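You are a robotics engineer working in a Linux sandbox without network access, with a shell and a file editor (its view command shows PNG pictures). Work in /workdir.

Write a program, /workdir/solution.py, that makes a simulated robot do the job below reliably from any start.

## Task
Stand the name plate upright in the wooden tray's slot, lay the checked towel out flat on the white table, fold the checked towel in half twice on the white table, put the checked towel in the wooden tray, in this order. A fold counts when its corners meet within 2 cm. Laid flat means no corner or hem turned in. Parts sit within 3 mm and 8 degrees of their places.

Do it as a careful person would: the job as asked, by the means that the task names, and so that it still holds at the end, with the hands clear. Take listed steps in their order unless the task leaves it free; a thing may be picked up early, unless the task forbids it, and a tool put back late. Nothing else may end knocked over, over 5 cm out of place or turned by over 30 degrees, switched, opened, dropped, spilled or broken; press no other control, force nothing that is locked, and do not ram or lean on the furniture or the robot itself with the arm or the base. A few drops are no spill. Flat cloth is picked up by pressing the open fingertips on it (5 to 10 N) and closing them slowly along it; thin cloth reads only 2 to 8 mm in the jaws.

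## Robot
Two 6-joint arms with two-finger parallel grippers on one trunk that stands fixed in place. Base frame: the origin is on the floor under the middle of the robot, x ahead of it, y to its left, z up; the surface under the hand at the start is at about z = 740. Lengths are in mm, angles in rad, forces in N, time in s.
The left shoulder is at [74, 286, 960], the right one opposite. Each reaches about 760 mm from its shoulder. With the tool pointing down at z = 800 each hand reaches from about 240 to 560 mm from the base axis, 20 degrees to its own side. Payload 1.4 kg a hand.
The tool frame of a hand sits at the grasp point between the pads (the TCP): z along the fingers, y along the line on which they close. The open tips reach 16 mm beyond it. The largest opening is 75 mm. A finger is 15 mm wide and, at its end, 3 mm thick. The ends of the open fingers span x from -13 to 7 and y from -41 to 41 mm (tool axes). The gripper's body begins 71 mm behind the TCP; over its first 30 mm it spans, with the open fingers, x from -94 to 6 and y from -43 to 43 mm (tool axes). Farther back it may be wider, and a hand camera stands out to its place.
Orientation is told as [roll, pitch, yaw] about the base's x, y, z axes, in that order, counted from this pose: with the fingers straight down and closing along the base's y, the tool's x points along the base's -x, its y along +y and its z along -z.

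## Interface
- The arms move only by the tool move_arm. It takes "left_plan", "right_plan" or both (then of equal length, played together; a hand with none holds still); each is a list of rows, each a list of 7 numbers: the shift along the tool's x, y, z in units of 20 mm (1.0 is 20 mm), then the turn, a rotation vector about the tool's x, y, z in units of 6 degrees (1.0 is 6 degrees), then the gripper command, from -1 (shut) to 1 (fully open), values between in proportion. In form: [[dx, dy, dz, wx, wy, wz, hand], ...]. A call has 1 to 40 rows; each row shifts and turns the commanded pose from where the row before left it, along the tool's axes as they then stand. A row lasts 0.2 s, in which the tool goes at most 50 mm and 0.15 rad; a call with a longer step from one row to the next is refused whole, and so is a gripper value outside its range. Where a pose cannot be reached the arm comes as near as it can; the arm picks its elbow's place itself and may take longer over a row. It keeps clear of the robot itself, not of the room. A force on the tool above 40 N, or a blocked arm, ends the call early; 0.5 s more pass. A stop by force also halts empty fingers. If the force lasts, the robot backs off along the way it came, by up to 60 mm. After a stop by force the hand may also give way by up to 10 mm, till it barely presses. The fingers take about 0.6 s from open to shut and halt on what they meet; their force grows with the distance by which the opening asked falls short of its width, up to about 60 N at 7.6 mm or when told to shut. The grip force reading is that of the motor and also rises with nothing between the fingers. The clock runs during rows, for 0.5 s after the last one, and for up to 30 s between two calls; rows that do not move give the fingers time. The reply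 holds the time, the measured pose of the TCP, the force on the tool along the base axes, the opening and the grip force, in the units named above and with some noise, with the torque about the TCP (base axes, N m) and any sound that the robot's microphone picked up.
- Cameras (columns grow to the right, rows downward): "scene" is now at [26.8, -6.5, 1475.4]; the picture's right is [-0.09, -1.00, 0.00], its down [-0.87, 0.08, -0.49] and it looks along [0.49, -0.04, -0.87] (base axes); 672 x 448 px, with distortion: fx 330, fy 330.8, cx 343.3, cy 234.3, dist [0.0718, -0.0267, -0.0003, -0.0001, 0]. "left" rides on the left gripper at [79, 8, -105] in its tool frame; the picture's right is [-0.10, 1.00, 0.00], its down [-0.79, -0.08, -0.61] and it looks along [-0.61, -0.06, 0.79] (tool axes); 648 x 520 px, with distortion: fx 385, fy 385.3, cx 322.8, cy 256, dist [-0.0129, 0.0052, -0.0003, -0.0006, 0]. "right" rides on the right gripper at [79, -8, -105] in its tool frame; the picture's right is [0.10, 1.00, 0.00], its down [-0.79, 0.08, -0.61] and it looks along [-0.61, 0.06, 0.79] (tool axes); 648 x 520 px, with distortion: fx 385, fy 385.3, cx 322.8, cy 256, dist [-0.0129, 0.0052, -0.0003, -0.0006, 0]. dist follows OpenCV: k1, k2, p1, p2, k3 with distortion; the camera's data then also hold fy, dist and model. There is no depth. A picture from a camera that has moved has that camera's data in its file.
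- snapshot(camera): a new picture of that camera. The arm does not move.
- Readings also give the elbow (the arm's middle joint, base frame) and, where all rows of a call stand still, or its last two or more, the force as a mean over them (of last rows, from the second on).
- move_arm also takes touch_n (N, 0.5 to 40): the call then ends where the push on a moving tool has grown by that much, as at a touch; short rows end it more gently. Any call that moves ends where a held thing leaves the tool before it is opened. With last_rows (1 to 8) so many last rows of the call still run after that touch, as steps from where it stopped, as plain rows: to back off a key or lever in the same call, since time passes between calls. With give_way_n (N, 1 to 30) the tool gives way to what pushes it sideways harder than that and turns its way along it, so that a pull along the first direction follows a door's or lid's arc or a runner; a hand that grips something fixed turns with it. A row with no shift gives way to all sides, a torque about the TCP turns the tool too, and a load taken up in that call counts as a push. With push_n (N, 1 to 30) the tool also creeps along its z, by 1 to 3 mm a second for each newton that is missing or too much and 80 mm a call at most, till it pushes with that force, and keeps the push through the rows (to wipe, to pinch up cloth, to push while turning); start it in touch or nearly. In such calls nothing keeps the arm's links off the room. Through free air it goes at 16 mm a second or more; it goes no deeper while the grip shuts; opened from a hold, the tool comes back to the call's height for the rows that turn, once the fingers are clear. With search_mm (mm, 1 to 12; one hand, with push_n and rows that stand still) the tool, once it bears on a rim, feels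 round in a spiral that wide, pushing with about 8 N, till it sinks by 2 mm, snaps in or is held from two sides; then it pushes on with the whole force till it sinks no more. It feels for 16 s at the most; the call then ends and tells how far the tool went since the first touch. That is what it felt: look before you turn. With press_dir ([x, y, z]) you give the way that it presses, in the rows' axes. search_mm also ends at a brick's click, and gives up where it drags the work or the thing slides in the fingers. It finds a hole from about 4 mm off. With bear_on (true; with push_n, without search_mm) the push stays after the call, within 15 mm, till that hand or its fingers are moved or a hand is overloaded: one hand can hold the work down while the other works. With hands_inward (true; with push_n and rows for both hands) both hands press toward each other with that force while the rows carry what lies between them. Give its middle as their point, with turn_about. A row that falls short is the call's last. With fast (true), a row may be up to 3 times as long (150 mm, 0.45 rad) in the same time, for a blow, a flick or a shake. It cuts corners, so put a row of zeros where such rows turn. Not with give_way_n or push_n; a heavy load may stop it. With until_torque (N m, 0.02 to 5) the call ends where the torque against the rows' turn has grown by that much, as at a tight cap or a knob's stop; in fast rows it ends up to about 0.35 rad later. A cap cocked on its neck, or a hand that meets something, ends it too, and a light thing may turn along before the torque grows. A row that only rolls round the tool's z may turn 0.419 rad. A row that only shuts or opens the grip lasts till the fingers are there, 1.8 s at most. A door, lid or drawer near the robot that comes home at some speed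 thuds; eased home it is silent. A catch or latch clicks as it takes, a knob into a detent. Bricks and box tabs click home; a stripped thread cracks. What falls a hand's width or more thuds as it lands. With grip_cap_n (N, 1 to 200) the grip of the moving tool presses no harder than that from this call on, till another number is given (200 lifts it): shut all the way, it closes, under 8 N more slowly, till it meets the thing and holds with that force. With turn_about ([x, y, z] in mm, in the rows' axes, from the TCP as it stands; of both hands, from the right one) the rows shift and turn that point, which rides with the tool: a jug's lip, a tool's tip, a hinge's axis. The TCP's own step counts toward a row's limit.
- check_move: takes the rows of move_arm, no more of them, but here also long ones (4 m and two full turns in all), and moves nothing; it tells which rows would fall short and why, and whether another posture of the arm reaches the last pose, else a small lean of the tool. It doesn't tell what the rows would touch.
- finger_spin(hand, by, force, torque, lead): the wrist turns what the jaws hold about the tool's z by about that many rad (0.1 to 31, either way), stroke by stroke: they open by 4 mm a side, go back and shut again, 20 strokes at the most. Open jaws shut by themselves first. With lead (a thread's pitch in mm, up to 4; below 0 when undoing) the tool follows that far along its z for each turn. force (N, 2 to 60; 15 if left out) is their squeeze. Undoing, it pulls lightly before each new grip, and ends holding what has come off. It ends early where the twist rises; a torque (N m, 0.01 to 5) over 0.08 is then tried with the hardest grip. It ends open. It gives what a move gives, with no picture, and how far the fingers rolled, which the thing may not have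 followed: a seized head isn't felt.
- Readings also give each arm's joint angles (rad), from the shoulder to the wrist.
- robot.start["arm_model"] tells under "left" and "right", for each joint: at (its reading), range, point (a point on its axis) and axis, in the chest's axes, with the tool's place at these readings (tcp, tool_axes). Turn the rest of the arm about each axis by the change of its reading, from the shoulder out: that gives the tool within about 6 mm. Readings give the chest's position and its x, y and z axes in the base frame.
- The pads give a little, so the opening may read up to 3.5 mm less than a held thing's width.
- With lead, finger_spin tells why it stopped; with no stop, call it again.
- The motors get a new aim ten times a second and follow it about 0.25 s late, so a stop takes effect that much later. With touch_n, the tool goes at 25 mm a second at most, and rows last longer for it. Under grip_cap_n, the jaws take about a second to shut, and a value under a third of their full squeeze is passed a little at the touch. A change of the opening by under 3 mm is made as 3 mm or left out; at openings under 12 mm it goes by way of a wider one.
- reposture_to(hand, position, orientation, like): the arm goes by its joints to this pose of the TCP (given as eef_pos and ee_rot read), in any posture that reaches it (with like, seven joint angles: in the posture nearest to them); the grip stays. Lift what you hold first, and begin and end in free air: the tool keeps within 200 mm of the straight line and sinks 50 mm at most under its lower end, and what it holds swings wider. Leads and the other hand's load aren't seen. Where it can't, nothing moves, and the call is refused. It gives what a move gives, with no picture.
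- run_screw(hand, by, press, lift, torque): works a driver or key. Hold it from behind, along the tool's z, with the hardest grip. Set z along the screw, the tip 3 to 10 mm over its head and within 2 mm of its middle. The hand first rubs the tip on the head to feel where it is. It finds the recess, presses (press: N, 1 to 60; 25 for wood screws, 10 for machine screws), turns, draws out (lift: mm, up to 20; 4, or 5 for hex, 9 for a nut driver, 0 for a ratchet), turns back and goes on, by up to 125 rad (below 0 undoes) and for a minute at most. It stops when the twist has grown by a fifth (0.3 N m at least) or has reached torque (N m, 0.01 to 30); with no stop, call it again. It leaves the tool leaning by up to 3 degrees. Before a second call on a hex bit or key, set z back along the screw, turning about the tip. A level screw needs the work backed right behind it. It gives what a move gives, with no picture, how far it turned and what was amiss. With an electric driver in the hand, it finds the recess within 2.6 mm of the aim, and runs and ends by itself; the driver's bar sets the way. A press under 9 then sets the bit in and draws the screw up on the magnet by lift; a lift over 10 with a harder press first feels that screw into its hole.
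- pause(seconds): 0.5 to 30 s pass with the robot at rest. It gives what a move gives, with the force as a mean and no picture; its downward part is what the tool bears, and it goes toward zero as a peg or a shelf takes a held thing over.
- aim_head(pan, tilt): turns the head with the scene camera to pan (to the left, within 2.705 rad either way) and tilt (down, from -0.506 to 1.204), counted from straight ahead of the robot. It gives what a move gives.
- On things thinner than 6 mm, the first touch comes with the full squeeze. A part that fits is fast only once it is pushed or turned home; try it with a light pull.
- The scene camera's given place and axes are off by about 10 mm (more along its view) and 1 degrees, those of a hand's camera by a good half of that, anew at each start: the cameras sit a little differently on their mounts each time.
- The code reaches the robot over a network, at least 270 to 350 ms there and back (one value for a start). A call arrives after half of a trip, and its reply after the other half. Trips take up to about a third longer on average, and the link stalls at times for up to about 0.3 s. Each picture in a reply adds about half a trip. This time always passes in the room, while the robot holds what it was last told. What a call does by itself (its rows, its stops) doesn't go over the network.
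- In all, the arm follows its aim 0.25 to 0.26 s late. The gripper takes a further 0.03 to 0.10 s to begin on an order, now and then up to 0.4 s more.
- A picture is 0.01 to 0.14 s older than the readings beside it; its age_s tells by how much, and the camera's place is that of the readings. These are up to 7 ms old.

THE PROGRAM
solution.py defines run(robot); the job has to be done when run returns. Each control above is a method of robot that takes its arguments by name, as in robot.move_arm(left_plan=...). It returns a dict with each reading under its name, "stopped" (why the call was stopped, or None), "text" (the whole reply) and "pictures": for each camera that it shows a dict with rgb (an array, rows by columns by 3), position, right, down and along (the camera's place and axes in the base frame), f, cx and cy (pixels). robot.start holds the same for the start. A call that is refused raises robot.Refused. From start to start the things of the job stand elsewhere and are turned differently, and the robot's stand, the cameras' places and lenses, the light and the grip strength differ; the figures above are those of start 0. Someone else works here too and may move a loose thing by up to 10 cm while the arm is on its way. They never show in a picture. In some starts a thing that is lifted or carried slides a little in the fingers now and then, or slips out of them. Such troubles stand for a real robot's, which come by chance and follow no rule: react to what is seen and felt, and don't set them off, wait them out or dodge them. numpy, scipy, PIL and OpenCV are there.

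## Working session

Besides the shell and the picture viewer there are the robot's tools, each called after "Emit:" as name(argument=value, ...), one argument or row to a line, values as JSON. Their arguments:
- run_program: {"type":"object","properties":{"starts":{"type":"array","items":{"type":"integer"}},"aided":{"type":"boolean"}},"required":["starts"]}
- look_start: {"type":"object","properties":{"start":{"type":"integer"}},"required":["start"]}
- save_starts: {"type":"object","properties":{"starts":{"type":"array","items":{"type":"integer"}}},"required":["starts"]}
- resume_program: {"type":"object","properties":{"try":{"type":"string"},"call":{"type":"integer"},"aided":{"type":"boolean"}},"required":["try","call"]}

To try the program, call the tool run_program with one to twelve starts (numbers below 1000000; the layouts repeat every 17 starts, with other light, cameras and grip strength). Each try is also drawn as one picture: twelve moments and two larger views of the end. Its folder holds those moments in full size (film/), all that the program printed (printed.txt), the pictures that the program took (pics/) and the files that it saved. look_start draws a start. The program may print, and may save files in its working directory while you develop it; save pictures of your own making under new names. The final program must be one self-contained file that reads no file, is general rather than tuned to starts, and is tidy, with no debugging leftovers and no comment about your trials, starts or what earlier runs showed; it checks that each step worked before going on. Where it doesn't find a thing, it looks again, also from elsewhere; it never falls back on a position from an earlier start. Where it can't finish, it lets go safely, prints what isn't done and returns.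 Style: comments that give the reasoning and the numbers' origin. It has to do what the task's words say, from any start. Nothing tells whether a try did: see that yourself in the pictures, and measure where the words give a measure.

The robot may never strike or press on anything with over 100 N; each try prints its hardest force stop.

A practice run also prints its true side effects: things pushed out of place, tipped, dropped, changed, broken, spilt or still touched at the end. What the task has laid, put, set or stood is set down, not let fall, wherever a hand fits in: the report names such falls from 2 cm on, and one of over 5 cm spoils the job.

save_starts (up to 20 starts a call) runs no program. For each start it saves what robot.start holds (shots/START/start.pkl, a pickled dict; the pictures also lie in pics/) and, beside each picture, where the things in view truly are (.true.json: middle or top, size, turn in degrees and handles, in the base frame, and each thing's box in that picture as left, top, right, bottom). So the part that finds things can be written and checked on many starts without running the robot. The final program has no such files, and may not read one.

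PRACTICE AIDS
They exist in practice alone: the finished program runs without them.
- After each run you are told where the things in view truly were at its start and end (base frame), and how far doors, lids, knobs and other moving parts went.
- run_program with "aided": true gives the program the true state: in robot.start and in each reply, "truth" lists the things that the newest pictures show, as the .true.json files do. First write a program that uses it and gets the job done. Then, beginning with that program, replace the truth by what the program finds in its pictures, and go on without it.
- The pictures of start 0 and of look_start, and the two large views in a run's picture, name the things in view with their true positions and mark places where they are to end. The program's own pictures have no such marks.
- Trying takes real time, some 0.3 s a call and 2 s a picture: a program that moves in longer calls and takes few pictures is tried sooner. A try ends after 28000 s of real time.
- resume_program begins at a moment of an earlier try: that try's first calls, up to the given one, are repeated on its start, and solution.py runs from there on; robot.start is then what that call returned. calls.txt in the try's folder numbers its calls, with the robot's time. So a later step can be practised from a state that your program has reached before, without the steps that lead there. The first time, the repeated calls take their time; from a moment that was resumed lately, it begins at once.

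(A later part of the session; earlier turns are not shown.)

```bash
cd /workdir; cat src/k_cloth.py src/l_flat.py
```

```text
# ---------------------------------------------------------------- handling cloth

PINCH_MM = 44.0          # narrower jaws raise too low a pleat to hold
HEM_GRIP = vec(14, 32)   # from the side and from the held hem: the sides then hang straight
LOW_Z = TABLE_Z + 15     # fingertips at the end of a lay-down
STRIP_Z = TABLE_Z + 45   # down to here the strip of cloth beyond the fingers hangs free
WIDE_SPAN = 260.0        # two grippers that face each other need this much

# Where to pinch, the heading along which the jaws are to close, and the heading toward the towel's middle.
Spot = namedtuple("Spot", "point closing inward")


class Lost(Exception):
    """The towel isn't in the hand, or not where it was seen: look again."""


class OutOfReach(Lost):
    """No pose of the hand gets to that spot."""


def both(angle):
    """A direction for the left hand and its mirror image for the right one."""
    return {hand: SIDE[hand] * np.radians(angle) for hand in HANDS}


def yaw_of(R):
    return heading(R[:, 1]) - np.pi / 2


def jaw_pose(tip, R, out, width):
    """The pose in which one of two fingertips, that far apart, is at tip, and the other one lies toward out."""
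    return tip + width / 2 * R[:, 1] * np.sign(R[:, 1] @ out) - TIP * R[:, 2], R


def shifted(spot, shift):
    return spot._replace(point=spot.point + shift)


def by_hand(spots):
    return dict(zip(HANDS, sorted(spots, key=lambda spot: -spot.point[1])))


def line_spots(sheet, v, inset):
    """The two grips on the line that lies v mm from the hem 0-1; their jaws close across it, toward a larger v."""
    frames = sheet.frames(vec((inset, v), (TOWEL[0] - inset, v)))
    return by_hand(Spot(frame[:2], frame[2] + np.pi / 2, frame[2] + turn) for frame, turn in zip(frames, (0, np.pi)))


def glide(start, end, high, low):
    """The way of a lay-down. It sinks at 45 degrees and then levels out, so that the hand outruns the cloth it pays out."""
    return [np.r_[start + s * (end - start), low + (high - low) * (1 - s) ** 1.4] for s in np.linspace(0, 1, 8)]


class ClothHands:
    """Pinches, stretches and lays down. The towel is stiff and keeps its creases. So the jaws close along
    its threads (a slanting crease turns a corner in), each hand turns with the cloth it holds, and cloth is
    always laid down trailing, which draws it flat."""

    def __init__(self, station):
        self.station, self.body = station, station.body
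        self.holds = {}       # for each hand that holds cloth: the heading toward the towel's middle, counted from its yaw
        for arm in self.body.arm.values():
            arm.floor = self.floor

    def floor(self, points):
        """The height of the table, the tray, the name plate or the robot's stand, with some room round them."""
        stand = (points[..., 0] < 170) & (np.abs(points[..., 1]) < 420)
        points = into(self.station.tray, points)
        tray, plate = (np.abs(points) < TRAY_HALF + 25).all(-1), (np.abs(points - (BOX_X, 0)) < (55, 75)).all(-1)
        return np.select([stand, plate, tray], [895, RIM_Z + 35, RIM_Z], TABLE_Z)

    def look(self):
        return self.station.look_at_table(self.holds)

    def look_from(self, hand):
        return Top(self.body.look(hand), self.station.table, self.station.tray)

    def room(self, half=TOWEL[0] / 2 + 40, wish=0.0):
        """The table's near and far x, and the y nearest to wish that has that much free table on both sides."""
        (near, right), (far, left) = self.station.table
        rim = out_of(self.station.tray, TRAY_HALF * SQUARE)[:, 1]
        right, left = (right, rim.min()) if self.station.near == "left" else (rim.max(), left)
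        spare = min(half, (left - right) / 2)
        return near, far, float(np.clip(wish, right + spare, left - spare))

    def nearer_hand(self, point):
        return "left" if point[1] > 0 else "right"

    def azimuth(self, hand, point):
        return heading(point - self.body.arm[hand].base[:2])

    def pinch_pose(self, hand, spot, slew=20):
        """Of the two yaws that close the jaws that way, the one whose camera looks at the cloth, if the arm allows."""
        low, high = self.station.table
        wish = heading(along(spot.inward) + 0.3 * along(self.azimuth(hand, spot.point) - SIDE[hand] * 0.5))
        yaw = wish + wrap(spot.closing + np.pi / 2 - wish, np.pi)
        if ((spot.point > low + 10) & (spot.point < high - 60)).all():
            for turn, off in ((0, 10), (np.pi, 10), (0, slew), (np.pi, slew)):
                pose = self.body.arm[hand].reach(at_height(spot.point, TABLE_Z), yaw + turn, 0.0, True, off)
                if pose is not None:
                    return pose
        raise OutOfReach("%s %s" % (hand, spot.point))

    def within_reach(self, spots):
        try:
            return all([self.pinch_pose(hand, spot) for hand, spot in spots.items()])
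        except OutOfReach:
            return False

    def hover(self, poses, height, grip):
        self.body.move({h: (p + height * UP, R) for h, (p, R) in poses.items()}, by_joints=True, grip=grip)
        self.body.settle(poses)

    def peer(self, spots, height):
        """Each hand's own view of its spot from that height; backing off keeps the spot between the fingers."""
        poses = {}
        for hand, spot in spots.items():
            p, R = self.pinch_pose(hand, spot, 60)
            p, arm = p + height * UP, self.body.arm[hand]
            back = p - 0.6 * (height - 30) * along(yaw_of(R))
            poses[hand] = (back, R) if arm.fits(back, R, 0.05) else (p, R) if arm.fits(p, R, 0.03) else (
                arm.reach(at_height(spot.point, TABLE_Z + height), yaw_of(R)))
            if poses[hand] is None:
                raise OutOfReach
        self.hover(poses, 0, 1.0)
        return {hand: self.look_from(hand) for hand in spots}

    def match(self, spots, top):
        """The scene camera is off by up to 20 mm, half the pattern's period. So each hand looks for the
        towel's outline from high up, and then for the checks round its spot. Returns the shifts and the close views."""
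        shifts = dict.fromkeys(spots, vec(0, 0))
        for height, radius, reach in ((150, 240, 36), (30, 70, 14)):
            views = self.peer({h: shifted(spot, shifts[h]) for h, spot in spots.items()}, height)
            for hand, close in views.items():
                shifts[hand], likeness = top.offset(close, spots[hand].point, shifts[hand], radius, reach)
                if likeness < 0.76:
                    raise Lost
        return shifts, views

    def take(self, spots, top):
        shifts = self.match(spots, top)[0]
        self.pinch({hand: shifted(spot, shifts[hand]) for hand, spot in spots.items()})

    def pressed(self, hand, p, R, less=0.0):
        """The aim that presses the fingertips down at that pose. The arm is the softer the farther it reaches. Fingertips
        that lie beyond the wrist would skid outward as it gives way, by about a fifth of that overhang."""
        arm = self.body.arm[hand]
        out = (p - arm.base) * (1, 1, 0)
        joints = arm.joints(p, R)
        if joints is None:
            raise OutOfReach
        overhang = (p + TIP * R[:, 2] - arm.points(joints)[2]) @ unit(out)
        return p - (PRESS - less + 0.06 * max(norm(out) - 420, -60)) * UP - 0.2 * max(overhang, 0) * unit(out), R

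    def level(self, hands):
        """Half a degree of roll puts all the load on one fingertip, which then only drags the cloth. The
        torque (0.15 N m or more) tells which one, so each hand rolls till it turns round."""
        body, sides = self.body, dict.fromkeys(hands, 0)
        for _ in range(5):
            goals = {}
            for hand, before in list(sides.items()):
                p, R = body.aim(hand)
                axis = unit(np.cross(UP, R[:, 1]))
                torque = axis @ body.now[hand + "_moment"]
                print("   level", hand[0], "%.2f" % torque)
                sides[hand] = side = np.sign(torque) * (abs(torque) > 0.08)
                if side:
                    axes = rot(np.radians(0.45 if side == -before else 0.9) * side * axis) @ R
                    goals[hand] = p + TIP * (R - axes)[:, 2], axes
                if side in (0, -before):
                    del sides[hand]
            if goals:
                body.move(goals, rest=int(bool(sides)))
            if not sides:
                return

    def press(self, poses, tolerance):
        """Presses the open fingertips down at these poses. The joints' friction sets them off by some mm; if that is
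        too much, they try once more. Across the line on which they close, half as much again is allowed."""
        body, misses = self.body, dict.fromkeys(poses, np.zeros(3))
        for _ in range(2):
            aims = {h: (p - misses[h], R) for h, (p, R) in poses.items()}
            body.move({h: [(p + 12 * UP, R), (p + 3 * UP, R), self.pressed(h, p, R)] for h, (p, R) in aims.items()}, step=10, rest=1)
            misses = {h: np.clip(body.tip(h) - p - TIP * R[:, 2], -10, 10) * (1, 1, 0) for h, (p, R) in poses.items()}
            print("   miss", *misses.values())
            if all(max(abs(miss @ poses[h][1][:, 1]), norm(miss) / 1.5) < tolerance for h, miss in misses.items()):
                break
        self.level(poses)

    def pinch(self, spots, tolerance=8):
        """Presses the open fingertips on the cloth and closes them along it."""
        body = self.body
        poses = {hand: self.pinch_pose(hand, spot, 30) for hand, spot in spots.items()}
        self.hover(poses, np.clip(min(body.tip(hand)[2] for hand in spots) - TABLE_Z - 8, 22, 55), opening(PINCH_MM))
        self.press(poses, tolerance)
        if body.jaws(poses, -1.0, rows=5):
            body.jaws(poses, -1.0, rows=2)          # a pleat that gives way can end the call early
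        body.move({h: (p + 16 * UP, R) for h, (p, R) in poses.items()}, step=14)
        for hand, (p, R) in poses.items():
            dev_pinch(body, hand, poses[hand])
            if body.width(hand) > 0.5:
                self.holds[hand] = spots[hand].inward - yaw_of(R)
        if any(hand not in self.holds for hand in spots):
            raise Lost

    def inward(self, hand):
        return yaw_of(self.body.aim(hand)[1]) + self.holds[hand]

    def carry(self, ways, step=30):
        """ways: for each hand a list of places for its fingertips, each with the heading that its cloth is to have there."""
        goals = {}
        for hand, way in ways.items():
            goals[hand] = [self.body.arm[hand].hold(tip, inward - self.holds[hand]) for tip, inward in way]
            if any(pose is None for pose in goals[hand]):
                raise Lost("no hold %s %s" % (hand, way))
        stopped = self.body.move(goals, step=step, by_joints=True)
        if stopped: print("STOP", stopped[:70], {h: self.body.tip(h).round() for h in ways})
        if stopped or any(self.body.width(hand) < 0.3 for hand in ways):
            raise Lost

    def carry_pair(self, way, span, inward):
        self.carry({h: [(middle + vec(0, SIDE[h] * span / 2, 0), inward[h]) for middle in way] for h in HANDS}, 25)

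    def stretch(self, middle, most, inward):
        """Lifts the towel, turns it square to the robot and moves the hands apart till it holds them back; returns that span."""
        body, ways = self.body, {}
        left, right = (body.tip(hand) for hand in HANDS)
        span, turn = min(max(norm(left - right) - 15, WIDE_SPAN), most - 8), heading(left - right) - np.pi / 2
        for hand in HANDS:
            ways[hand] = [(s * middle + (1 - s) * (left + right) / 2 + SIDE[hand] * span / 2 * along(np.pi / 2 + share * turn),
                           self.inward(hand) if share == 1 else inward[hand] + share * turn) for s, share in ((0.25, 1), (0.65, 0.5), (1, 0))]
        self.carry(ways)
        while True:
            lag = sum(SIDE[h] * (body.aim(h)[0] - body.pose(h)[0])[1] for h in HANDS)
            if lag > 12 or span >= most:
                print("  span %.0f lag %.0f" % (span, lag))
                return span - np.clip(lag - 6, 0, 20)
            span = min(span + 22, most)
            self.carry_pair([middle], span, inward)

    def release(self, slides):
        """The fingertips open while they press on the table: that spreads the pleat again. Sliding
        meanwhile, they spread it to that side only."""
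        body, lands, strokes, ups = self.body, {}, {}, {}
        for hand, slide in slides.items():
            p, R = body.aim(hand)
            p, R = body.arm[hand].reach(at_height(p + TIP * R[:, 2] + slide, TABLE_Z), yaw_of(R), 0.0, True, 40) or (p + slide, R)
            del self.holds[hand]
            down = self.pressed(hand, p, R, 6)[0]
            lands[hand], ups[hand] = [(p - slide + 8 * UP, R), (down - slide, R)], (p + 60 * UP, R)
            strokes[hand] = [(down - max(1 - s, 0) * slide, R, opening(min(s + 0.2, 1) * (PINCH_MM + 8)))
                             for s in np.linspace(0, 1.2, 7)]
        body.move(lands, step=9)
        body.play(strokes)
        body.move(ups, step=15)

    def let_go(self, hands):
        self.release(dict.fromkeys(hands, np.zeros(3)))

    def put_down(self):
        """Lowers whatever the hands still hold to the table and lets go; empty hands rise clear of it."""
        body = self.body
        self.holds = {hand: hold for hand, hold in self.holds.items() if body.width(hand) > 0.3}
        tips = {hand: body.tip(hand) for hand in self.holds}
        if any(tip[2] > STRIP_Z + 15 for tip in tips.values()):
            near, _, y = self.room()
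            shift = vec(max(near + 140, 400), y, 0) - np.mean(list(tips.values()), 0)
            for hand, tip in tips.items():
                tips[hand] = [body.arm[hand].hold(at_height(tip + shift, z), yaw_of(body.aim(hand)[1]))
                              for z in (max(tip[2], 1000), STRIP_Z)]
            body.move({hand: way for hand, way in tips.items() if all(way)}, step=25, by_joints=True)
        if self.holds:
            self.let_go(list(self.holds))
        low = {hand: body.pose(hand) for hand in HANDS if body.tip(hand)[2] < STRIP_Z}
        if low:
            self.hover(low, 50, 1.0)

    def lay_doubled(self, hanging, span, way, end, aside=0.0):
        """Both hands lift the towel by the line they hold and lay it down, going away from the robot (way = 1) or toward it,
        with that line at x = end. The part that leads ends underneath. The hems first brush along the table, which sweeps them back."""
        y = self.room(wish=aside)[2]
        span = self.stretch(vec(450, y, TABLE_Z + hanging + 25), span, both(-90))
        course = [vec(max(end - way * (hanging + back), 240), y, TABLE_Z + hanging - down) for back, down in ((80, -15), (80, 12), (25, 24))]
        course += [course[-1] + s * vec(way * (hanging + 25), 0, -s ** 0.25 * (hanging - 84)) for s in (0.25, 0.5, 0.75, 1)]
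        self.carry_pair(course, span, both(-90))
        self.topple(vec(way, 0, 0))
< truncated lines 289-326 >
...ClothHands):
    """Looks, does what helps most, and looks again."""

    def run(self):
        self.before, self.stalls, fetched = np.inf, 0, False       # before: the faults before the last pass
        self.cornered = set()                                      # the hands whose last grip was on a true corner
        self.brushed = set()                                       # the corners that were brushed open since the last pass
        for _ in range(30):
            top = self.station.find_towel()
            sheets = top.sheets()
            dev_state(self.body, sheets)
            try:
                if sheets and self.stalls < 2 and (result := self.improve(sheets, fetched)):
                    if result == "flat":
                        return sheets[0]
                else:
                    self.before, self.stalls = np.inf, 0
                    self.open_up(top, sheets, fetched)
                fetched = False
            except OutOfReach as lost:
                blame(lost)
                self.put_down()
                self.stalls += fetched
                fetched = True
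                self.fetch(self.look())
            except Lost as lost:
                blame(lost)
                self.put_down()
                self.stalls += 1
        raise Trouble("the towel does not lie flat")

    def improve(self, sheets, fetched):
        """One step with a towel that shows some of a hem: returns "flat", "tried", or None if there is too little."""
        sheet, near = sheets[0], self.room()[0]
        faults, before, self.before = sheet.faults().sum(), self.before, np.inf
        flawed = {k for k in range(4) if sheet.corners[k].flaw > CLEAN}
        if faults <= 6:
            for k in sorted(flawed | {sheet.white_corner(), (sheet.white_corner() + 2) % 4}):
                try:
                    state = self.brush(sheet, k)
                except OutOfReach:
                    if k in flawed or not fetched:
                        raise
                    continue
                if state == "open":
                    continue
                if state == "tucked":
                    self.turn_over(sheet, k - k % 2)
                elif k in self.brushed:         # it has sprung back
                    self.hem_pass(sheet, k - k % 2, vec(0, 0))
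                else:
                    self.brushed.add(k)
                return "tried"
            if faults <= 1 + len(flawed) and sheet.slack() < 12 and abs(np.sin(sheet.corners[0].frame[2])) > 0.7:
                if min(corner.frame[0] for corner in sheet.corners) < near:
                    raise OutOfReach
                return "flat"
        options = []
        for part in sheets[:2]:
            for k in (0, 2):
                insets = part.insets(k)
                spots, span = hem_spots(part, k, insets)
                run = spots[1].point - spots[0].point
                if min(span, norm(run)) >= HEM_SPAN and abs(run[0]) < 1.4 * abs(run[1]):
                    reached = self.within_reach(by_hand(spots))
                    if reached or not fetched:
                        options.append((span + 50 * reached - 0.1 * spots[0].point[0], part, k, insets))
        if not options:
            return None
        _, part, k, insets = max(options, key=lambda option: option[0])
        print("  hem", k, insets)
        stalled = faults > 0.75 * before
        if stalled and part is sheet and not insets.any():
            self.turn_over(sheet, 2 - k)
        else:
            self.stalls = self.stalls + 1 if stalled else self.stalls * (before == np.inf)
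            self.hem_pass(part, k, insets)
            self.before = faults
        return "tried"

    def fetch(self, top):
        """Drags the towel within better reach, or back from over the table's edge. Fingertips that only press leave no crease."""
        if not top.cloth.any():
            return
        points, (near, _, y) = top.inner(1), self.room()
        middle, front = points.mean(0), points[:, 0].min()
        if top.share() > 0.8:           # spread out, it has all its corners within reach only there
            shift = vec(max(near + 32, 255) - front, y - middle[1])
        else:
            shift = vec(near + 35 - front if front < near + 8 else max(415 - middle[0], max(near - 30, 245) - front), y - middle[1])
        shift[1] *= min(1, 40 / abs(shift[1] + 1e-9)) if top.share() < 0.45 and abs(shift[1]) < 330 else 1
        print("  fetch", shift)
        point = points[np.linalg.norm(points - middle - 50 * unit(shift), axis=1).argmin()]
        hand = self.nearer_hand(point + shift / 2)
        try:
            poses = [self.pinch_pose(hand, Spot(place, self.azimuth(hand, point) + np.pi / 2, self.azimuth(hand, point)), 60)
                     for place in (point, point + shift)]
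        except OutOfReach:
            return
        self.hover({hand: poses[0]}, 60, opening(60))
        self.body.move({hand: [self.pressed(hand, *pose, 6) for pose in poses] + [(poses[1][0] + 60 * UP, poses[1][1])]}, step=12)

    def inspect(self, hand, top, point, inward):
        """Looks closely at an end of the towel. Returns the frame of an open corner there, the close view, and the
        shift from the scene view to it; frame and shift are None where they don't show."""
        close = self.peer({hand: Spot(point, self.azimuth(hand, point) + np.pi / 2, inward)}, 70)[hand]
        frames = [frame for frame in clean_corners(close.sheets()) if norm(out_of(frame, (28, 28)) - point) < 60]
        shift, likeness = top.offset(close, point, vec(0, 0), 70, 18)
        return min(frames, key=lambda frame: norm(frame[:2] - point), default=None), close, shift if likeness > 0.6 else None

    def take_end(self, hand, top, ends):
        """Pinches the first of these ends that proves to be an open corner, or else the first within reach."""
        plain = None
        for end in ends:
            point = top.within(end, 40)
            inward = heading(point - end)
            try:
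                frame, close, shift = self.inspect(hand, top, point, inward)
            except OutOfReach:
                continue
            if frame is not None:       # the hem whose grip turns the wrist least
                ahead = self.azimuth(hand, point) - SIDE[hand] * 0.3
                print("  corner")
                self.cornered.add(hand)
                return self.pinch({hand: corner_spot(frame, ahead if np.cos(ahead - frame[2] - np.pi / 4) > 0 else ahead + np.pi)})
            if plain is None and shift is not None:
                plain = Spot(point + shift, inward + wrap(close.grain(point + shift) - inward, np.pi / 2), inward)
        if plain is None:
            raise OutOfReach
        if not self.within_reach({hand: plain}):
            plain = plain._replace(closing=plain.closing + np.pi / 2)
        self.cornered.discard(hand)
        self.pinch({hand: plain})

    def open_up(self, top, sheets, fetched):
        """From a heap to a roughly spread towel. It hangs from one corner and is laid down toward that
        hand's side; the other hand takes the end that trails, which is a corner or near one."""
        hand, other = OTHER[self.station.near], self.station.near
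        middle, side = top.inner(1).mean(0), SIDE[hand]
        if middle[0] > 475 and not fetched:
            raise OutOfReach
        corners = sorted((frame[:2] for frame in clean_corners(sheets)), key=lambda tip: -side * tip[1])
        self.take_end(hand, top, (corners + top.ends(lambda points: np.linalg.norm(points - middle, axis=1), 3))[:4])
        x = max(self.room()[0] + 130, 400)
        way = glide(vec(x, -side * 40), vec(x, side * 460), TABLE_Z + 515, LOW_Z)[:5]
        self.carry({hand: [(at_height(self.body.tip(hand), 900), self.inward(hand))] +
                    [(tip, -side * np.pi / 2) for tip in [way[0] + 15 * UP] + way[1:]]})
        for last in (False, True):
            top = self.look()
            dev_state(self.body, top.sheets())
            try:
                if not top.cloth.any():
                    raise Lost
                self.take_end(other, top, top.ends(lambda points: -side * points[:, 1], 1))
                break
            except Lost:
                if last:
                    raise
                self.hover({other: self.body.pose(other)}, 50, 1.0)
        self.spread()
        for _ in range(3):
            if not self.swap():
                break
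            self.spread()
        self.let_go(list(self.holds))

    def spread(self):
        """Stretches what the two hands hold and lays it down so that the free side, which comes out best, is the near one."""
        near, _, y = self.room(norm(TOWEL) / 2 + 15)
        span, end = self.stretch(vec(430, y, 1060), 500, both(-90)), max(near + 330, 565)
        self.carry_pair(glide(vec(end - 335, y), vec(end, y), 1050, TABLE_Z + 35), span, both(-90))

    def swap(self):
        """The spread towel shows further corners. One hand takes such a corner instead of what it holds, if that
        brings the two nearer to holding the ends of a long hem. Returns whether one did."""
        top, options = self.look(), []
        sheets = top.sheets()
        dev_state(self.body, sheets)
        for frame in clean_corners(sheets):
            for hand in HANDS:
                kept = self.body.tip(OTHER[hand])
                off, run = sorted(into(frame, kept))
                on_hem = -70 < off < 110
                # Seen from a corner, the next one is 290 mm off along a short hem and 400 along a long one.
                long = run > (340 if OTHER[hand] in self.cornered else 260)
                spot = corner_spot(frame, heading(kept[:2] - frame[:2]))
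                if ((long if on_hem else hand not in self.cornered and run > 220) and SIDE[hand] * (frame[1] - kept[1]) > 60
                        and self.within_reach({hand: spot})):
                    options.append(((hand not in self.cornered, on_hem * run), hand, frame))
        if not options:
            return False
        _, hand, seen = max(options, key=lambda option: option[0])
        print("  swap", hand, _, self.cornered)
        self.let_go([hand])
        frame, _, shift = self.inspect(hand, top, out_of(seen, (28, 28)), seen[2] + np.pi / 4)
        if frame is None and shift is None:
            return False
        frame = seen + np.r_[shift, 0] if frame is None else frame
        self.pinch({hand: corner_spot(frame, heading(self.body.tip(OTHER[hand])[:2] - frame[:2]))})
        self.cornered.add(hand)
        return True

    def hem_pass(self, sheet, k, insets):
        """Lifts the towel by a long hem, so that whatever is turned in can fall open, and lays it down with the
        same face up: going away from the robot (way = 1) if that is the far hem."""
        spots, span = hem_spots(sheet, k, insets)
        hands = by_hand(spots)
        self.take(hands, sheet.top)
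        self.brushed.clear()
        near, far, y = self.room()
        way = 1 if hands["left"] is spots[1] else -1
        inward, y = both(-90 - 45 * way), y + way * (insets[0] - insets[1]) / 2
        high = TABLE_Z + 17 + min(np.hypot(TOWEL[1] - HEM_GRIP[1], insets.max()), 380)
        span = self.stretch(vec(450, y, high + 15), span + 12, inward)
        end = max(near + 275, 525) if way > 0 else max(near + 105, 325)
        start = end - 330 if way > 0 else min(far - 60, 700)
        self.carry_pair(glide(vec(start, y), vec(end, y), high, STRIP_Z), span, inward)
        self.set_down(vec(way, 0, 0))

    def set_down(self, out):
        """Lets go of a hem. The strip beyond the fingers hangs along them, so they swing
        outward first: it then lands pointing outward instead of being tucked under."""
        body, goals = self.body, {}
        for hand in self.holds:
            p, R = body.aim(hand)
            tips = p + TIP * R[:, 2], at_height(p + TIP * R[:, 2] + 13 * out, LOW_Z)
            for tilt in np.radians((35, 25, 15)):
                axes = rot(tilt * np.cross(out, UP)) @ tool_down(yaw_of(R))
                poses = [(tip - TIP * axes[:, 2], axes) for tip in tips]
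                if hand not in goals and all(body.arm[hand].fits(*pose) for pose in poses):
                    goals[hand] = poses
        if goals:
            body.move(goals, step=20, by_joints=True)
        self.release(dict.fromkeys(HANDS, 32 * out))

    def brush(self, sheet, k):
        """Looks closely at corner k. A small flap is too light to fall open, so the shut fingers stroke it
        outward and press it down. Returns "open", "brushed" or, if that didn't help, "tucked" (under)."""
        frame, body = sheet.corners[k].frame, self.body
        inward = frame[2] + np.pi / 4
        spot = Spot(out_of(frame, (16, 16)), inward, inward)
        hand = self.nearer_hand(spot.point - sheet.place(TOWEL / 2))
        shifts, views = self.match({hand: spot}, sheet.top)
        before = sheet.tip_ink(k, views[hand], shifts[hand])
        if before > 0.45:
            return "open"
        p, R = self.pinch_pose(hand, shifted(spot, shifts[hand] - 10 * along(inward)[:2]), 60)
        inside = p + 65 * along(inward)
        body.move({hand: (inside + 45 * UP, R)}, grip=-1.0, rest=1)
        body.move({hand: [(inside + 5 * UP, R), (p + 5 * UP, R), (p - 10 * UP, R), (p + 30 * UP, R)]}, step=9)
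        close = self.peer({hand: shifted(spot, shifts[hand])}, 30)[hand]
        after = sheet.tip_ink(k, close, sheet.top.offset(close, spot.point, shifts[hand], 70, 14)[0])
        return "tucked" if after < min(before + 0.15, 0.35) else "brushed"

    def turn_over(self, sheet, hem):
        """What is tucked under stays so however the towel is laid down. A fold off the middle brings the
        underside of that hem into the open, 100 mm wide; a pass from there leaves the towel turned over."""
        near = self.room()[0]
        way = 1 if sheet.place(vec(TOWEL[0] / 2, hem * TOWEL[1] / 2))[0] > sheet.place(TOWEL / 2)[0] else -1
        print("  turn over", hem, way)
        self.take(line_spots(sheet, TOWEL[1] / 2 + 50 * (1 - hem), HEM_GRIP[0]), sheet.top)
        self.lay_doubled(TOWEL[1] / 2 + 50, TOWEL[0] - 16, way, max(near + 225, 485) if way > 0 else max(near + 70, 330))
        top = self.look()
        reds = top.reds()
        sheets = top.sheets(reds[way * reds[:, 0] < (way * reds[:, 0]).min() + 70]) if len(reds) else []
        dev_state(self.body, sheets)
        if not sheets:
            raise Lost
        sheet = sheets[0]
        hem = min((0, 2), key=lambda k: np.abs(sheet.on_cloth[:, 1] - k * TOWEL[1] / 2).mean())
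        insets = sheet.insets(hem)
        for k in range(2):
            if insets[k] <= 3 * CHECK and (sheet.corners[hem + k].flaw > CLEAN or hem + k == sheet.white_corner()):
                self.brush(sheet, hem + k)
                insets[k] = 0
        if hem_spots(sheet, hem, insets)[1] >= HEM_SPAN:
            self.hem_pass(sheet, hem, insets)
```

```bash
cd /workdir; diff old/src_150/m_fold.py src/m_fold.py | head -150; diff old/src_150/k_cloth.py src/k_cloth.py; sed -n 285,299p src/k_cloth.py; sed -n 1,28p src/l_flat.py
```

```text
5c5,6
< FOLDED = {1: vec(437, 157), 2: vec(218, 164)}      # as measured: each fold's bend takes up a few mm
---
> FOLDED = {1: vec(437, 157), 2: vec(216, 165)}      # as measured: each fold's bend takes up a few mm
> PLAY = {1: vec(20, 20), 2: vec(13, 18)}            # beyond this, the outline tells that the corners don't meet
12c13
< RAISED = vec(11, 9)                 # along and across: the upper half shows this far off, being higher and not yet stretched out
---
> RAISED = vec(13, 4)                 # along and across: the upper half shows this far off, being higher and not yet stretched out
47c48,49
<         self.folds, self.creased, self.misses = 0, False, 0
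---
>         self.folds, self.creased = 0, False
>         self.tents = self.stows = 0                # tries so far
92c94
<         return frame if (np.abs(size - FOLDED[self.folds]) < 20).all() else None
---
>         return frame if (np.abs(size - FOLDED[self.folds]) < PLAY[self.folds]).all() else None
115c117
<     def take_edge(self, pose, out, layers, bite, give):
---
>     def take_edge(self, pose, out, layers, bite, give, heel=0.0):
118c120,121
<         The outer finger's friction bends the arm by give, which is made up for. Returns how far the pin skidded."""
---
>         The outer finger's friction bends the arm by give, which is made up for; heel, in degrees, puts more load on
>         the inner one. Returns how far the pin skidded."""
130c133
<         pin, R = aim - jaw_pose(np.zeros(3), R, out, wide)[0], roll(wide).T @ R
---
>         pin, R = aim - jaw_pose(np.zeros(3), R, out, wide)[0], rot(np.radians(heel) * np.cross(out, UP)) @ roll(wide).T @ R
153c156
<         self.body.move({self.hand: [(p + 15 * UP, R), (p - PRESS * UP, R)]}, step=9, rest=2)
---
>         self.body.move({self.hand: [(p + height * UP, R) for height in (45, 30, 18, 9, 0, -8, -PRESS)]}, step=25, rest=2)
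155a159,169
>     def slip_off(self, out):
>         """Lets go with the fingers lying along the cloth: the upper one lifts, and the lower one draws out from under it."""
>         body, hand, stroke = self.body, self.hand, []
>         p, R = body.aim(hand)
>         for width, back in ((6, 0), (12, 0), (12, 0), (12, 8), (12, 16), (12, 24), (12, 32), (12, 40)):
>             axes = rot(np.radians(0.3 * back) * np.cross(out, UP)) @ R         # steeper, or the wrist would meet the stand
>             stroke.append((*jaw_pose(p + TIP * R[:, 2] + back * (out + 0.25 * UP), axes, UP, width), opening(width + 3)))
>         self.holds.pop(hand, None)
>         body.play({hand: stroke})
>         body.move({hand: (stroke[-1][0] + vec(0, 40 * self.side, 70), stroke[-1][1])}, step=20)
> 
188c202
<             spots[hand] = shifted(spot, off * along(spot.closing)[:2])
---
>             spots[hand] = shifted(spot, off * along(spot.closing)[:2] - (3, 0))      # the lay-down leaves the upper half 5 mm wider
208c222
<         corner = vec(max(398, near + 105), -self.side * min(-10, (left if self.side < 0 else -right) - 470), heading_)
---
>         corner = vec(max(394, near + 105), -self.side * min(10, (left if self.side < 0 else -right) - 452), heading_)
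214c228
<     def corner(self, view, end, outward, closed, reach):
---
>     def corner(self, view, end, outward, closed, reach, grazing=False):
219c233
<         box = view.extent(frame, *np.sort([vec(-45, -45) - reach / 2, vec(8, 8) + reach] * vec(outward, side), 0))
---
>         box = view.extent(frame, *np.sort([vec(-45, -45) - reach / 2, vec(8, 8) + reach] * vec(outward, side), 0), grazing)
231,232c245,246
<         beside = self.lying(end, -25, -28, 0)
<         self.hover({hand: beside, helper: self.helper_pose(end, end.at(BITE, 58, STACK), lean=-10)}, 45, opening(ENTRY_MM))
---
>         beside, (p, R) = self.lying(end, -16, -28, 0), self.helper_pose(end, end.at(BITE, 58, STACK), lean=-10)
>         self.hover({hand: beside, helper: (p - 65 * UP, R)}, 110, opening(ENTRY_MM))        # its way leads over the name plate
236c250,251
<         self.offset = end.at(*self.corner(Top(view, self.station.table, self.station.tray), end, -1, False, 30), height) - end.at(0, 0, 0)
---
>         view = Top(view, self.station.table, self.station.tray)
>         self.offset = end.at(*self.corner(view, end, -1, False, 30, grazing=True), height) - end.at(0, 0, 0)
289c304
<                 self.slip_off(-end.width, [self.hand])
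---
>                 self.slip_off(-end.width)
301c316
<         self.slip_under([self.lying(end, 70, width, height) for width, height in ((-30, 16), (-24, 6), (38, 6))])    # the arch's top
---
>         self.slip_under([self.lying(end, 70, width, height) for width, height in ((-30, 16), (-24, 7), (38, 7))])    # the arch's top
304c319
<         body.move({helper: self.helper_pose(end, end.at(20, 145, 60))}, step=20, grip=opening(42))
---
>         self.hover({helper: self.helper_pose(end, end.at(20, 145, 60))}, 0, opening(42))
314,315c329,332
<         hold = vec(end.length, end.width) @ (body.tip(hand) - self.offset - end.corner) + (3, -2)     # the arch has drawn the hems in
<         tent = self.corner(self.look_from(helper), end, -1, True, 24) + (BITE, -32)
---
>         end = end._replace(corner=end.at(-3, 12, 0))         # the arch has drawn the hems in
>         hold = vec(end.length, end.width) @ (body.tip(hand) - self.offset - end.corner)
>         bite = BITE + 5                                      # the fold stiffens this side
>         tent = self.corner(self.look_from(helper), end, -1, True, 24) + (bite, -33)
319c336,337
<         self.take_edge(pose, -end.length, 2, BITE, 14)
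---
>         self.tents += 1
>         self.take_edge(pose, -end.length, 2, bite, 14, heel=(1.3, 0.4)[self.tents % 2])     # if it slid under the pin, more of it
376c394
<         self.slip_off(-unit(body.aim(hand)[1][:, 2] * (1, 1, 0)), [hand])
---
>         self.slip_off(-unit(body.aim(hand)[1][:, 2] * (1, 1, 0)))
390c408,409
<         self.slide(frame, goal, {self.nearer_hand(frame + goal): (0, 0)}, 70)
---
>         # Behind the middle, both fingertips go away from the closed side. Toward it they would push the top layer into a ridge.
>         self.slide(frame, goal, {self.nearer_hand(frame + goal): (-38, 0)}, 70)
434,435c453,454
<         self.misses += 1
<         if body.width(hand) > (2.45 if self.misses < 3 else 1.5):      # four layers read 2.9 mm or more, two up to 2.2
---
>         self.stows += 1
>         if body.width(hand) > (2.45 if self.stows < 3 else 1.5):      # four layers read 2.9 mm or more, two up to 2.2
215c215
<             goals[hand] = [self.body.arm[hand].hold(tip, inward - self.holds[hand], *swing) for tip, inward, *swing in way]
---
>             goals[hand] = [self.body.arm[hand].hold(tip, inward - self.holds[hand]) for tip, inward in way]
223,226c223,224
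<     def carry_pair(self, way, span, inward, swing=0.0):
<         """The fingers swing away from the robot by that angle along the way."""
<         self.carry({h: [(middle + vec(0, SIDE[h] * span / 2, 0), inward[h], share * swing)
<                         for middle, share in zip(way, np.linspace(0, 1, len(way)))] for h in HANDS}, 25)
---
>     def carry_pair(self, way, span, inward):
>         self.carry({h: [(middle + vec(0, SIDE[h] * span / 2, 0), inward[h]) for middle in way] for h in HANDS}, 25)
285c283
<         y, run = self.room(wish=aside)[2], vec(way, 0)
---
>         y = self.room(wish=aside)[2]
287,308c285,288
<         start = vec(end, y) - (hanging + 20) * run
<         brush = at_height(np.clip(start - 120 * run, (240, -np.inf), (self.room()[1] - 60, np.inf)), TABLE_Z + hanging - 10)
<         if way > 0:
<             course = [vec(max(end - back, 240), y, TABLE_Z + hanging - down) for back, down in ((hanging + 80, -15), (hanging + 80, 12), (hanging + 25, 24))]
<             self.carry_pair(course + [course[-1] + s * vec(hanging + 25, 0, -s ** 0.25 * (hanging - 84)) for s in (0.25, 0.5, 0.75, 1)], span, both(-90))
<             return self.topple(vec(1, 0, 0))
<         self.carry_pair([brush + 25 * UP, brush], span, both(-90))
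<         self.carry_pair(glide(start, vec(end, y), TABLE_Z + hanging - 45, TABLE_Z + 6), span, both(-90), np.radians(50))
<         self.slip_off(vec(-1, 0, 0))
< 
<     def slip_off(self, out, hands=HANDS):
<         """Lets go with the fingers lying along the cloth: the upper one lifts, and the lower one draws out from under it."""
<         body = self.body
<         strokes = {hand: [] for hand in hands}
<         for hand, stroke in strokes.items():
<             p, R = body.aim(hand)
<             for width, back in ((6, 0), (12, 0), (12, 0), (12, 8), (12, 16), (12, 24), (12, 32), (12, 40)):
<                 axes = rot(np.radians(0.3 * back) * np.cross(out, UP)) @ R         # steeper, or the wrist would meet the stand
<                 stroke.append((*jaw_pose(p + TIP * R[:, 2] + back * (out + 0.25 * UP), axes, UP, width), opening(width + 3)))
<             self.holds.pop(hand, None)
<         body.play(strokes)
<         body.move({h: (stroke[-1][0] + vec(0, 40 * SIDE[h], 70), stroke[-1][1]) for h, stroke in strokes.items()}, step=20)
---
>         course = [vec(max(end - way * (hanging + back), 240), y, TABLE_Z + hanging - down) for back, down in ((80, -15), (80, 12), (25, 24))]
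>         course += [course[-1] + s * vec(way * (hanging + 25), 0, -s ** 0.25 * (hanging - 84)) for s in (0.25, 0.5, 0.75, 1)]
>         self.carry_pair(course, span, both(-90))
>         self.topple(vec(way, 0, 0))
312,315c292,297
<         body = self.body
<         poses = {hand: body.aim(hand) for hand in self.holds}
<         body.play({h: [(p + (width / 2 + push) * out, R, opening(width + 3))
<                        for width, push in ((8, 0), (16, 0), (24, 4), (32, 10), (32, 16), (32, 22))] for h, (p, R) in poses.items()})
---
>         body, strokes = self.body, {}
>         for hand in self.holds:
>             p, R = body.aim(hand)
>             strokes[hand] = [(*(body.arm[hand].hold(p + TIP * R[:, 2] + push * out + up * UP, yaw_of(R)) or (p, R)), opening(width))
>                              for width, push, up in ((11, 4, 0), (19, 8, 0), (27, 16, 0), (35, 26, 0), (35, 32, 0), (35, 38, 0),
>                                                      (35, 38, 0), (35, 36, 20), (35, 30, 40), (35, 20, 60))]
317c299
<         body.move({h: (body.aim(h)[0] + 60 * UP, R) for h, (_, R) in poses.items()}, step=20)
---
>         body.play(strokes)
        course = [vec(max(end - way * (hanging + back), 240), y, TABLE_Z + hanging - down) for back, down in ((80, -15), (80, 12), (25, 24))]
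        course += [course[-1] + s * vec(way * (hanging + 25), 0, -s ** 0.25 * (hanging - 84)) for s in (0.25, 0.5, 0.75, 1)]
        self.carry_pair(course, span, both(-90))
        self.topple(vec(way, 0, 0))

    def topple(self, out):
        """Lets go just above the table and tips the pleat outward. Pressed down upright, its foot would take a second crease."""
        body, strokes = self.body, {}
        for hand in self.holds:
            p, R = body.aim(hand)
            strokes[hand] = [(*(body.arm[hand].hold(p + TIP * R[:, 2] + push * out + up * UP, yaw_of(R)) or (p, R)), opening(width))
                             for width, push, up in ((11, 4, 0), (19, 8, 0), (27, 16, 0), (35, 26, 0), (35, 32, 0), (35, 38, 0),
                                                     (35, 38, 0), (35, 36, 20), (35, 30, 40), (35, 20, 60))]
        self.holds.clear()
        body.play(strokes)


# ---------------------------------------------------------------- step 2: laying the towel flat

HEM_SPAN = WIDE_SPAN + 30        # with room to open the jaws


def corner_spot(frame, toward):
    """The grip at a corner, for the one of its two hems that runs more nearly toward that heading."""
    axis = int(np.sin(toward - frame[2] - np.pi / 4) > 0)
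    return Spot(out_of(frame, np.roll(HEM_GRIP, axis)), frame[2] + np.pi / 2 * (1 - axis), frame[2] + np.pi / 4)


def clean_corners(sheets):
    return [corner.frame for sheet in sheets for corner in sheet.corners if corner.flaw < CLEAN]


def hem_spots(sheet, k, insets):
    """The two grips on the hem that starts at corner k, and how far apart they are on the cloth.
    A flap that is turned in may reach 30 mm farther than it shows."""
    first, last = HEM_GRIP[0] + insets + 30 * (insets > 0)
    span = TOWEL[k % 2] - first - last
    frames = sheet.frames(out_of(CORNERS[k], vec((first, HEM_GRIP[1]), (first + span, HEM_GRIP[1])))) + (0, 0, CORNERS[k][2])
    return [Spot(frame[:2], frame[2] + np.pi / 2, frame[2] + turn) for frame, turn in zip(frames, (np.pi / 4, 3 * np.pi / 4))], span


class Flattening(ClothHands):
    """Looks, does what helps most, and looks again."""
```

```bash
cd /workdir; for s in 78 81 94 75; do echo "== $s"; grep -v "level\|offset\|miss \[" runs/151_start$s/log.txt | awk '/packet1/{exit} {print}' | cut -c1-130; done
```

```text
== 78
hover 0.84 [-0.2  3.2  0. ]
slot (array([0.7, 3.1, 1.8]), np.float64(0.2)) plate (array([ 0.3,  0.2, -2.1]), array([-1.2, -0.3, -0. ]))
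off [-0.2  0.6  4. ]
depth 6.8
in 24.7
seated 0.86 [0.8 0.3 3.5]
#55 t93 PLATE
#79 t146 open 0.3(0,29,0,0) [4, 4, 3] 0.29 1.73 0.47 1.62 faults 196 slack 7
#94 l 524,434 y-109 w2.5 c3 d19
#97 t196 open 0.33(0,1,4,158) [25, 2, 2] 0.77 1.41 0.47 1.90 faults 144 slack 35
#103 r 424,-52 y9 w2.9 c1 d42
  span 406 lag 18
#110 t230 open 0.46(7,0,5,22) [39, 6] 0.86 0.47 1.74 0.35 faults 112 slack 12
  swap right (True, np.float64(394.91171447041546)) set()
#120 r 390,-27 y54 w2.5 c0 d21
  span 416 lag 23
#125 t270 open 0.74(22,0,3,21) [58, 7] 0.29 0.30 1.68 1.95 faults 67 slack 25
  swap left (True, np.float64(0.0)) {'right'}
#136 l 379,349 y-92 w2.5 c2 d13
  span 500 lag 6
#142 t309 open 0.46(19,0,21,0) [30, 8] 1.41 0.47 0.79 0.34 faults 121 slack 8
  swap right (False, np.float64(418.66315964476485)) {'left', 'right'}
#153 r 400,5 y61 w2.3 c1 d8
  span 453 lag 26
#163 t375 open 0.7(0,2,6,0) [63] 1.41 1.68 0.30 0.20 faults 80 slack 1
  hem 2 [0. 0.]
Lost improve:1735 hem_pass:1866 take:1476 match:1472 
#172 t390 open 0.7(0,2,6,0) [63] 1.41 1.69 0.30 0.20 faults 80 slack 2
  hem 2 [0. 0.]
Lost improve:1735 hem_pass:1866 take:1476 match:1472 
#177 t401 open 0.7(0,2,6,0) [64] 1.41 1.69 0.28 0.20 faults 79 slack 11
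OutOfReach open_up:1799 
  fetch [-72.5  -7.8]
#182 t415 open 0.67(0,2,7,1) [64] 1.41 1.68 0.29 0.17 faults 79 slack 16
  hem 2 [0. 0.]
Lost improve:1735 hem_pass:1866 take:1476 match:1472 
#187 t426 open 0.67(0,2,7,1) [64] 1.41 1.68 0.32 0.18 faults 79 slack 16
  hem 2 [0. 0.]
Lost improve:1735 hem_pass:1866 take:1476 match:1472 
#192 t438 open 0.67(0,2,7,1) [64] 1.41 1.68 0.32 0.17 faults 79 slack 15
  corner
#202 l 381,305 y-4 w2.3 c3 d13
#205 t466 open 0.34(17,9,0,133) [18, 4, 3] 0.57 1.22 0.47 1.24 faults 128 slack 6
#213 r 372,-16 y134 w2.3 c0 d46
  span 356 lag 13
#219 t498 open 0.36(0,0,0,0) [9, 7, 6] 0.47 1.16 1.67 2.00 faults 190 slack 18
#224 t517 open 0.4(4,0,0,0) [15, 4, 3] 0.79 1.41 1.73 1.87 faults 204 slack -1
OutOfReach open_up:1799 
  fetch [-123.1   -9.4]
#229 t532 open 0.4(0,0,0,0) [21, 4, 4] 0.81 1.68 1.22 1.73 faults 174 slack -7
#241 l 368,238 y13 w1.7 c2 d56
#244 t565 open 0.22(1,7,16,94) [9, 2, 2] 0.83 1.41 1.68 2.00 faults 225 slack 52
Not done: lay the towel out flat, fold it once, fold it again, put it in the tray (Trouble('time')).
== 81
hover 0.88 [0.7 3.6 0. ]
slot (array([ 1.2, -0.3,  2.5]), np.float64(0.2)) plate (array([ 0.6,  0.4, -1.1]), array([-1. ,  0.2, -0.1]))
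off [0.3 0.  4.6]
depth 6.5
in 20.6
seated 0.87 [ 0.9 -0.   3.5]
#55 t94 PLATE
#79 t147 open 0.3(0,29,0,0) [4, 3, 2] 0.77 1.12 0.47 1.72 faults 210 slack -25
  corner
#86 l 572,423 y-26 w2.6 c3 d28
#89 t186 open 0.31(3,1,4,148) [6, 5, 5] 0.67 0.47 0.47 2.00 faults 92 slack 7
  corner
#95 r 348,-95 y43 w2.2 c1 d18
  span 500 lag 10
#105 t218 open 0.52(10,24,8,15) [37, 6, 5] 0.17 0.65 1.80 1.31 faults 125 slack 9
  swap left (False, np.float64(362.0727006395258)) {'right', 'left'}
#115 l 423,224 y-57 w2.4 c2 d11
  span 440 lag 27
#122 t267 open 0.37(9,19,18,24) [21, 13] 0.47 1.68 1.29 0.28 faults 159 slack 62
#127 t280 open 0.39(8,0,4,21) [23, 7, 5] 0.24 0.47 0.47 2.00 faults 139 slack 26
OutOfReach open_up:1799 
  fetch [-115.7  -40. ]
#132 t294 open 0.4(9,0,1,21) [21, 9, 5] 0.16 0.47 1.32 2.00 faults 172 slack 15
  corner
#139 l 345,124 y-60 w2.2 c0 d10
#141 t318 open 0.21(147,0,2,11) [7, 4, 2] 0.67 1.41 0.47 1.72 faults 201 slack 1
#148 r 428,10 y152 w2.4 c3 d28
  span 356 lag 21
#155 t355 open 0.34(17,1,0,0) [15, 3, 2] 1.73 0.47 1.64 0.46 faults 158 slack 19
#160 t369 open 0.42(1,0,0,0) [17, 7, 2] 1.67 0.47 1.70 0.23 faults 169 slack 6
OutOfReach open_up:1799 
  fetch [-97.1  37.3]
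#165 t383 open 0.56(2,1,0,0) [34, 5, 3] 1.47 1.73 1.70 0.17 faults 145 slack 30
  corner
#172 l 322,120 y-44 w2.2 c1 d11
#174 t407 open 0.26(0,150,0,2) [5, 4, 2] 0.73 0.47 0.47 0.47 faults 119 slack 6
#181 r 398,-68 y37 w2.4 c3 d33
  span 467 lag 18
#190 t442 open 0.5(0,18,1,1) [36, 6, 2] 1.67 0.47 1.12 0.26 faults 114 slack 1
  swap right (True, np.float64(408.4312115279842)) {'left'}
#200 r 392,3 y59 w2.4 c2 d20
  span 422 lag 16
#205 t481 open 0.75(0,19,23,0) [70, 6] 0.21 0.25 1.73 1.38 faults 47 slack 14
#210 t496 open 0.73(0,3,0,0) [64, 5] 0.16 0.31 1.73 1.34 faults 72 slack 15
  hem 0 [0. 0.]
#221 l 349,313 y-87 w2.2 c0 d10
#221 r 403,-79 y100 w2.4 c3 d22
  span 424 lag 10
#231 t541 open 0.99(0,0,0,0) [88] 0.12 0.25 0.18 0.19 faults 0 slack 1
   nick 1 0.84 0.89
   nick 3 1.02 0.47
   flanks [0.3 0.5]
   flanks [-1.7 -0.6]
#251 l 416,252 y-92 w2.0 c0 d140
#251 r 411,-51 y88 w2.2 c3 d127
  span 316 lag 6
== 94
hover 0.87 [2.8 5.1 0. ]
slot (array([0.5, 0.4, 2.8]), np.float64(0.1)) plate (array([ 0.1,  0.4, -0.4]), array([-1.1,  0.1, -0.2]))
off [ 0.3 -0.5  4.7]
depth 7.4
in 25.9
seated 0.88 [2.1 1.  3.5]
#51 t91 PLATE
#75 t144 open 0.3(0,29,0,0) [6, 4, 2] 0.28 1.41 0.47 1.73 faults 215 slack -1
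OutOfReach open_up:1799 
  fetch [-113.  -40.]
#80 t163 open 0.43(0,28,0,0) [8, 6, 5] 0.13 1.66 0.47 1.73 faults 179 slack 22
  corner
#87 l 608,284 y-23 w2.5 c3 d21
#90 t194 open 0.26(0,1,2,148) [8, 5, 3] 1.41 1.73 2.00 0.76 faults 242 slack -5
#101 r 338,14 y118 w2.2 c1 d45
  span 333 lag 15
#107 t234 open 0.55(2,0,0,16) [48] 1.40 1.69 2.00 0.25 faults 113 slack 14
  swap right (True, np.float64(400.4073362409599)) {'left'}
#116 r 271,-69 y42 w2.2 c0 d21
  span 418 lag 24
#121 t268 open 0.77(19,0,2,19) [67, 8] 0.05 0.82 1.66 1.97 faults 65 slack 3
#126 t281 open 0.81(3,0,2,2) [66] 0.13 0.82 1.73 1.98 faults 57 slack 0
  hem 0 [ 0. 40.]
#139 l 340,235 y-88 w2.2 c2 d25
#139 r 343,-92 y92 w2.2 c1 d37
  span 354 lag 8
#149 t329 open 0.89(0,0,1,0) [79, 2] 0.13 1.41 1.41 0.19 faults 30 slack 8
  hem 0 [ 0. 60.]
#162 l 295,185 y-90 w2.2 c2 d24
#162 r 294,-128 y91 w2.2 c1 d36
  span 334 lag 10
#172 t378 open 0.91(0,2,1,0) [78, 3] 0.07 1.58 1.28 0.16 faults 32 slack 8
  hem 0 [ 0. 60.]
#185 l 294,186 y-90 w2.2 c2 d23
#185 r 291,-125 y91 w2.2 c1 d36
  span 334 lag 11
#195 t425 open 0.93(0,2,1,0) [85] 0.07 1.58 0.18 0.20 faults 13 slack 14
  hem 2 [0. 0.]
#206 l 551,178 y-90 w2.5 c3 d23
#206 r 542,-216 y88 w2.2 c0 d16
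  span 424 lag 8
#216 t481 open 1.0(0,0,1,0) [88] 0.10 0.11 0.23 0.17 faults 0 slack 6
   nick 1 0.98 0.75
   nick 3 0.78 1.08
   flanks [-0.5 -2.1]
   flanks [0.2 0.8]
#237 l 425,150 y-89 w1.9 c3 d152
#237 r 425,-150 y90 w1.9 c1 d148
  span 317 lag 5
== 75
hover 0.89 [1.  5.6 0. ]
slot (array([-0.2,  0.2,  0.3]), np.float64(0.3)) plate (array([-0.2, -0. ,  2.3]), array([-0.4, -0.3,  0. ]))
off [1.2 0.1 6.4]
depth -0.2
sweep 9.8
in 23.6
seated 0.88 [1.9 1.6 3.5]
#52 t95 PLATE
#76 t149 open 0.3(0,29,0,0) [4, 4, 3] 2.00 1.32 1.41 0.69 faults 232 slack 9
OutOfReach open_up:1799 
  fetch [-160.1  -40. ]
#81 t171 open 0.37(3,29,0,0) [7, 5, 5] 0.12 0.47 0.47 1.73 faults 128 slack 22
  corner
#88 l 586,399 y-16 w2.2 c3 d18
#91 t196 open 0.24(0,0,3,154) [11, 3, 3] 1.73 2.00 0.47 0.62 faults 179 slack 25
#97 STOPPED stopped in row 4 (right hand): the held thing left the tool; the commanded pose is now the measured  [array([-0.,  1.,
#99 r 336,-8 y20 w3.4 c0 d52
  span 359 lag 16
#105 t227 open 0.49(6,0,0,26) [23, 18, 2] 1.73 0.47 1.73 0.80 faults 166 slack 2
  swap right (True, np.float64(0.0)) {'left'}
#116 r 406,-4 y69 w2.2 c0 d29
  span 402 lag 14
#121 t266 open 0.77(21,0,3,24) [64, 4] 0.16 0.23 1.73 1.94 faults 65 slack 9
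#126 t280 open 0.82(2,0,3,2) [66] 0.15 0.16 1.60 1.93 faults 56 slack 3
  hem 0 [0. 0.]
#140 l 388,332 y-87 w2.4 c2 d23
#140 r 400,-53 y93 w2.3 c1 d9
  span 415 lag 15
#150 t328 open 0.96(0,0,2,1) [86] 0.14 0.12 1.31 0.11 faults 8 slack 7
  hem 0 [0. 0.]
OutOfReach improve:1735 hem_pass:1866 take:1477 pinch:1528 pinch_pose:1437 right [600.7 -68. ]
  fetch [14.  -7.8]
#163 t356 open 0.96(0,0,2,1) [86] 0.92 0.11 0.13 0.10 faults 4 slack 22
  settle l 9 1.0
   nick 0 0.52 0.33
   nick 0 0.90 1.03
#174 t375 open 0.98(0,0,1,1) [88] 0.16 0.12 0.47 0.10 faults 0 slack 3
   nick 1 0.71 0.92
   nick 2 0.66 0.90
   nick 3 1.35 0.98
OutOfReach improve:1714 
  fetch [34.  -9.7]
#193 t417 open 0.97(0,0,2,1) [88] 0.17 0.11 0.15 0.09 faults 0 slack 8
   nick 1 0.67 0.86
   nick 3 1.26 1.02
   flanks [ 0.2 -1.6]
   flanks [ 0.1 -0.2]
#214 l 462,245 y-82 w1.9 c3 d150
#214 r 493,-38 y94 w2.2 c1 d138
  span 302 lag 3
```

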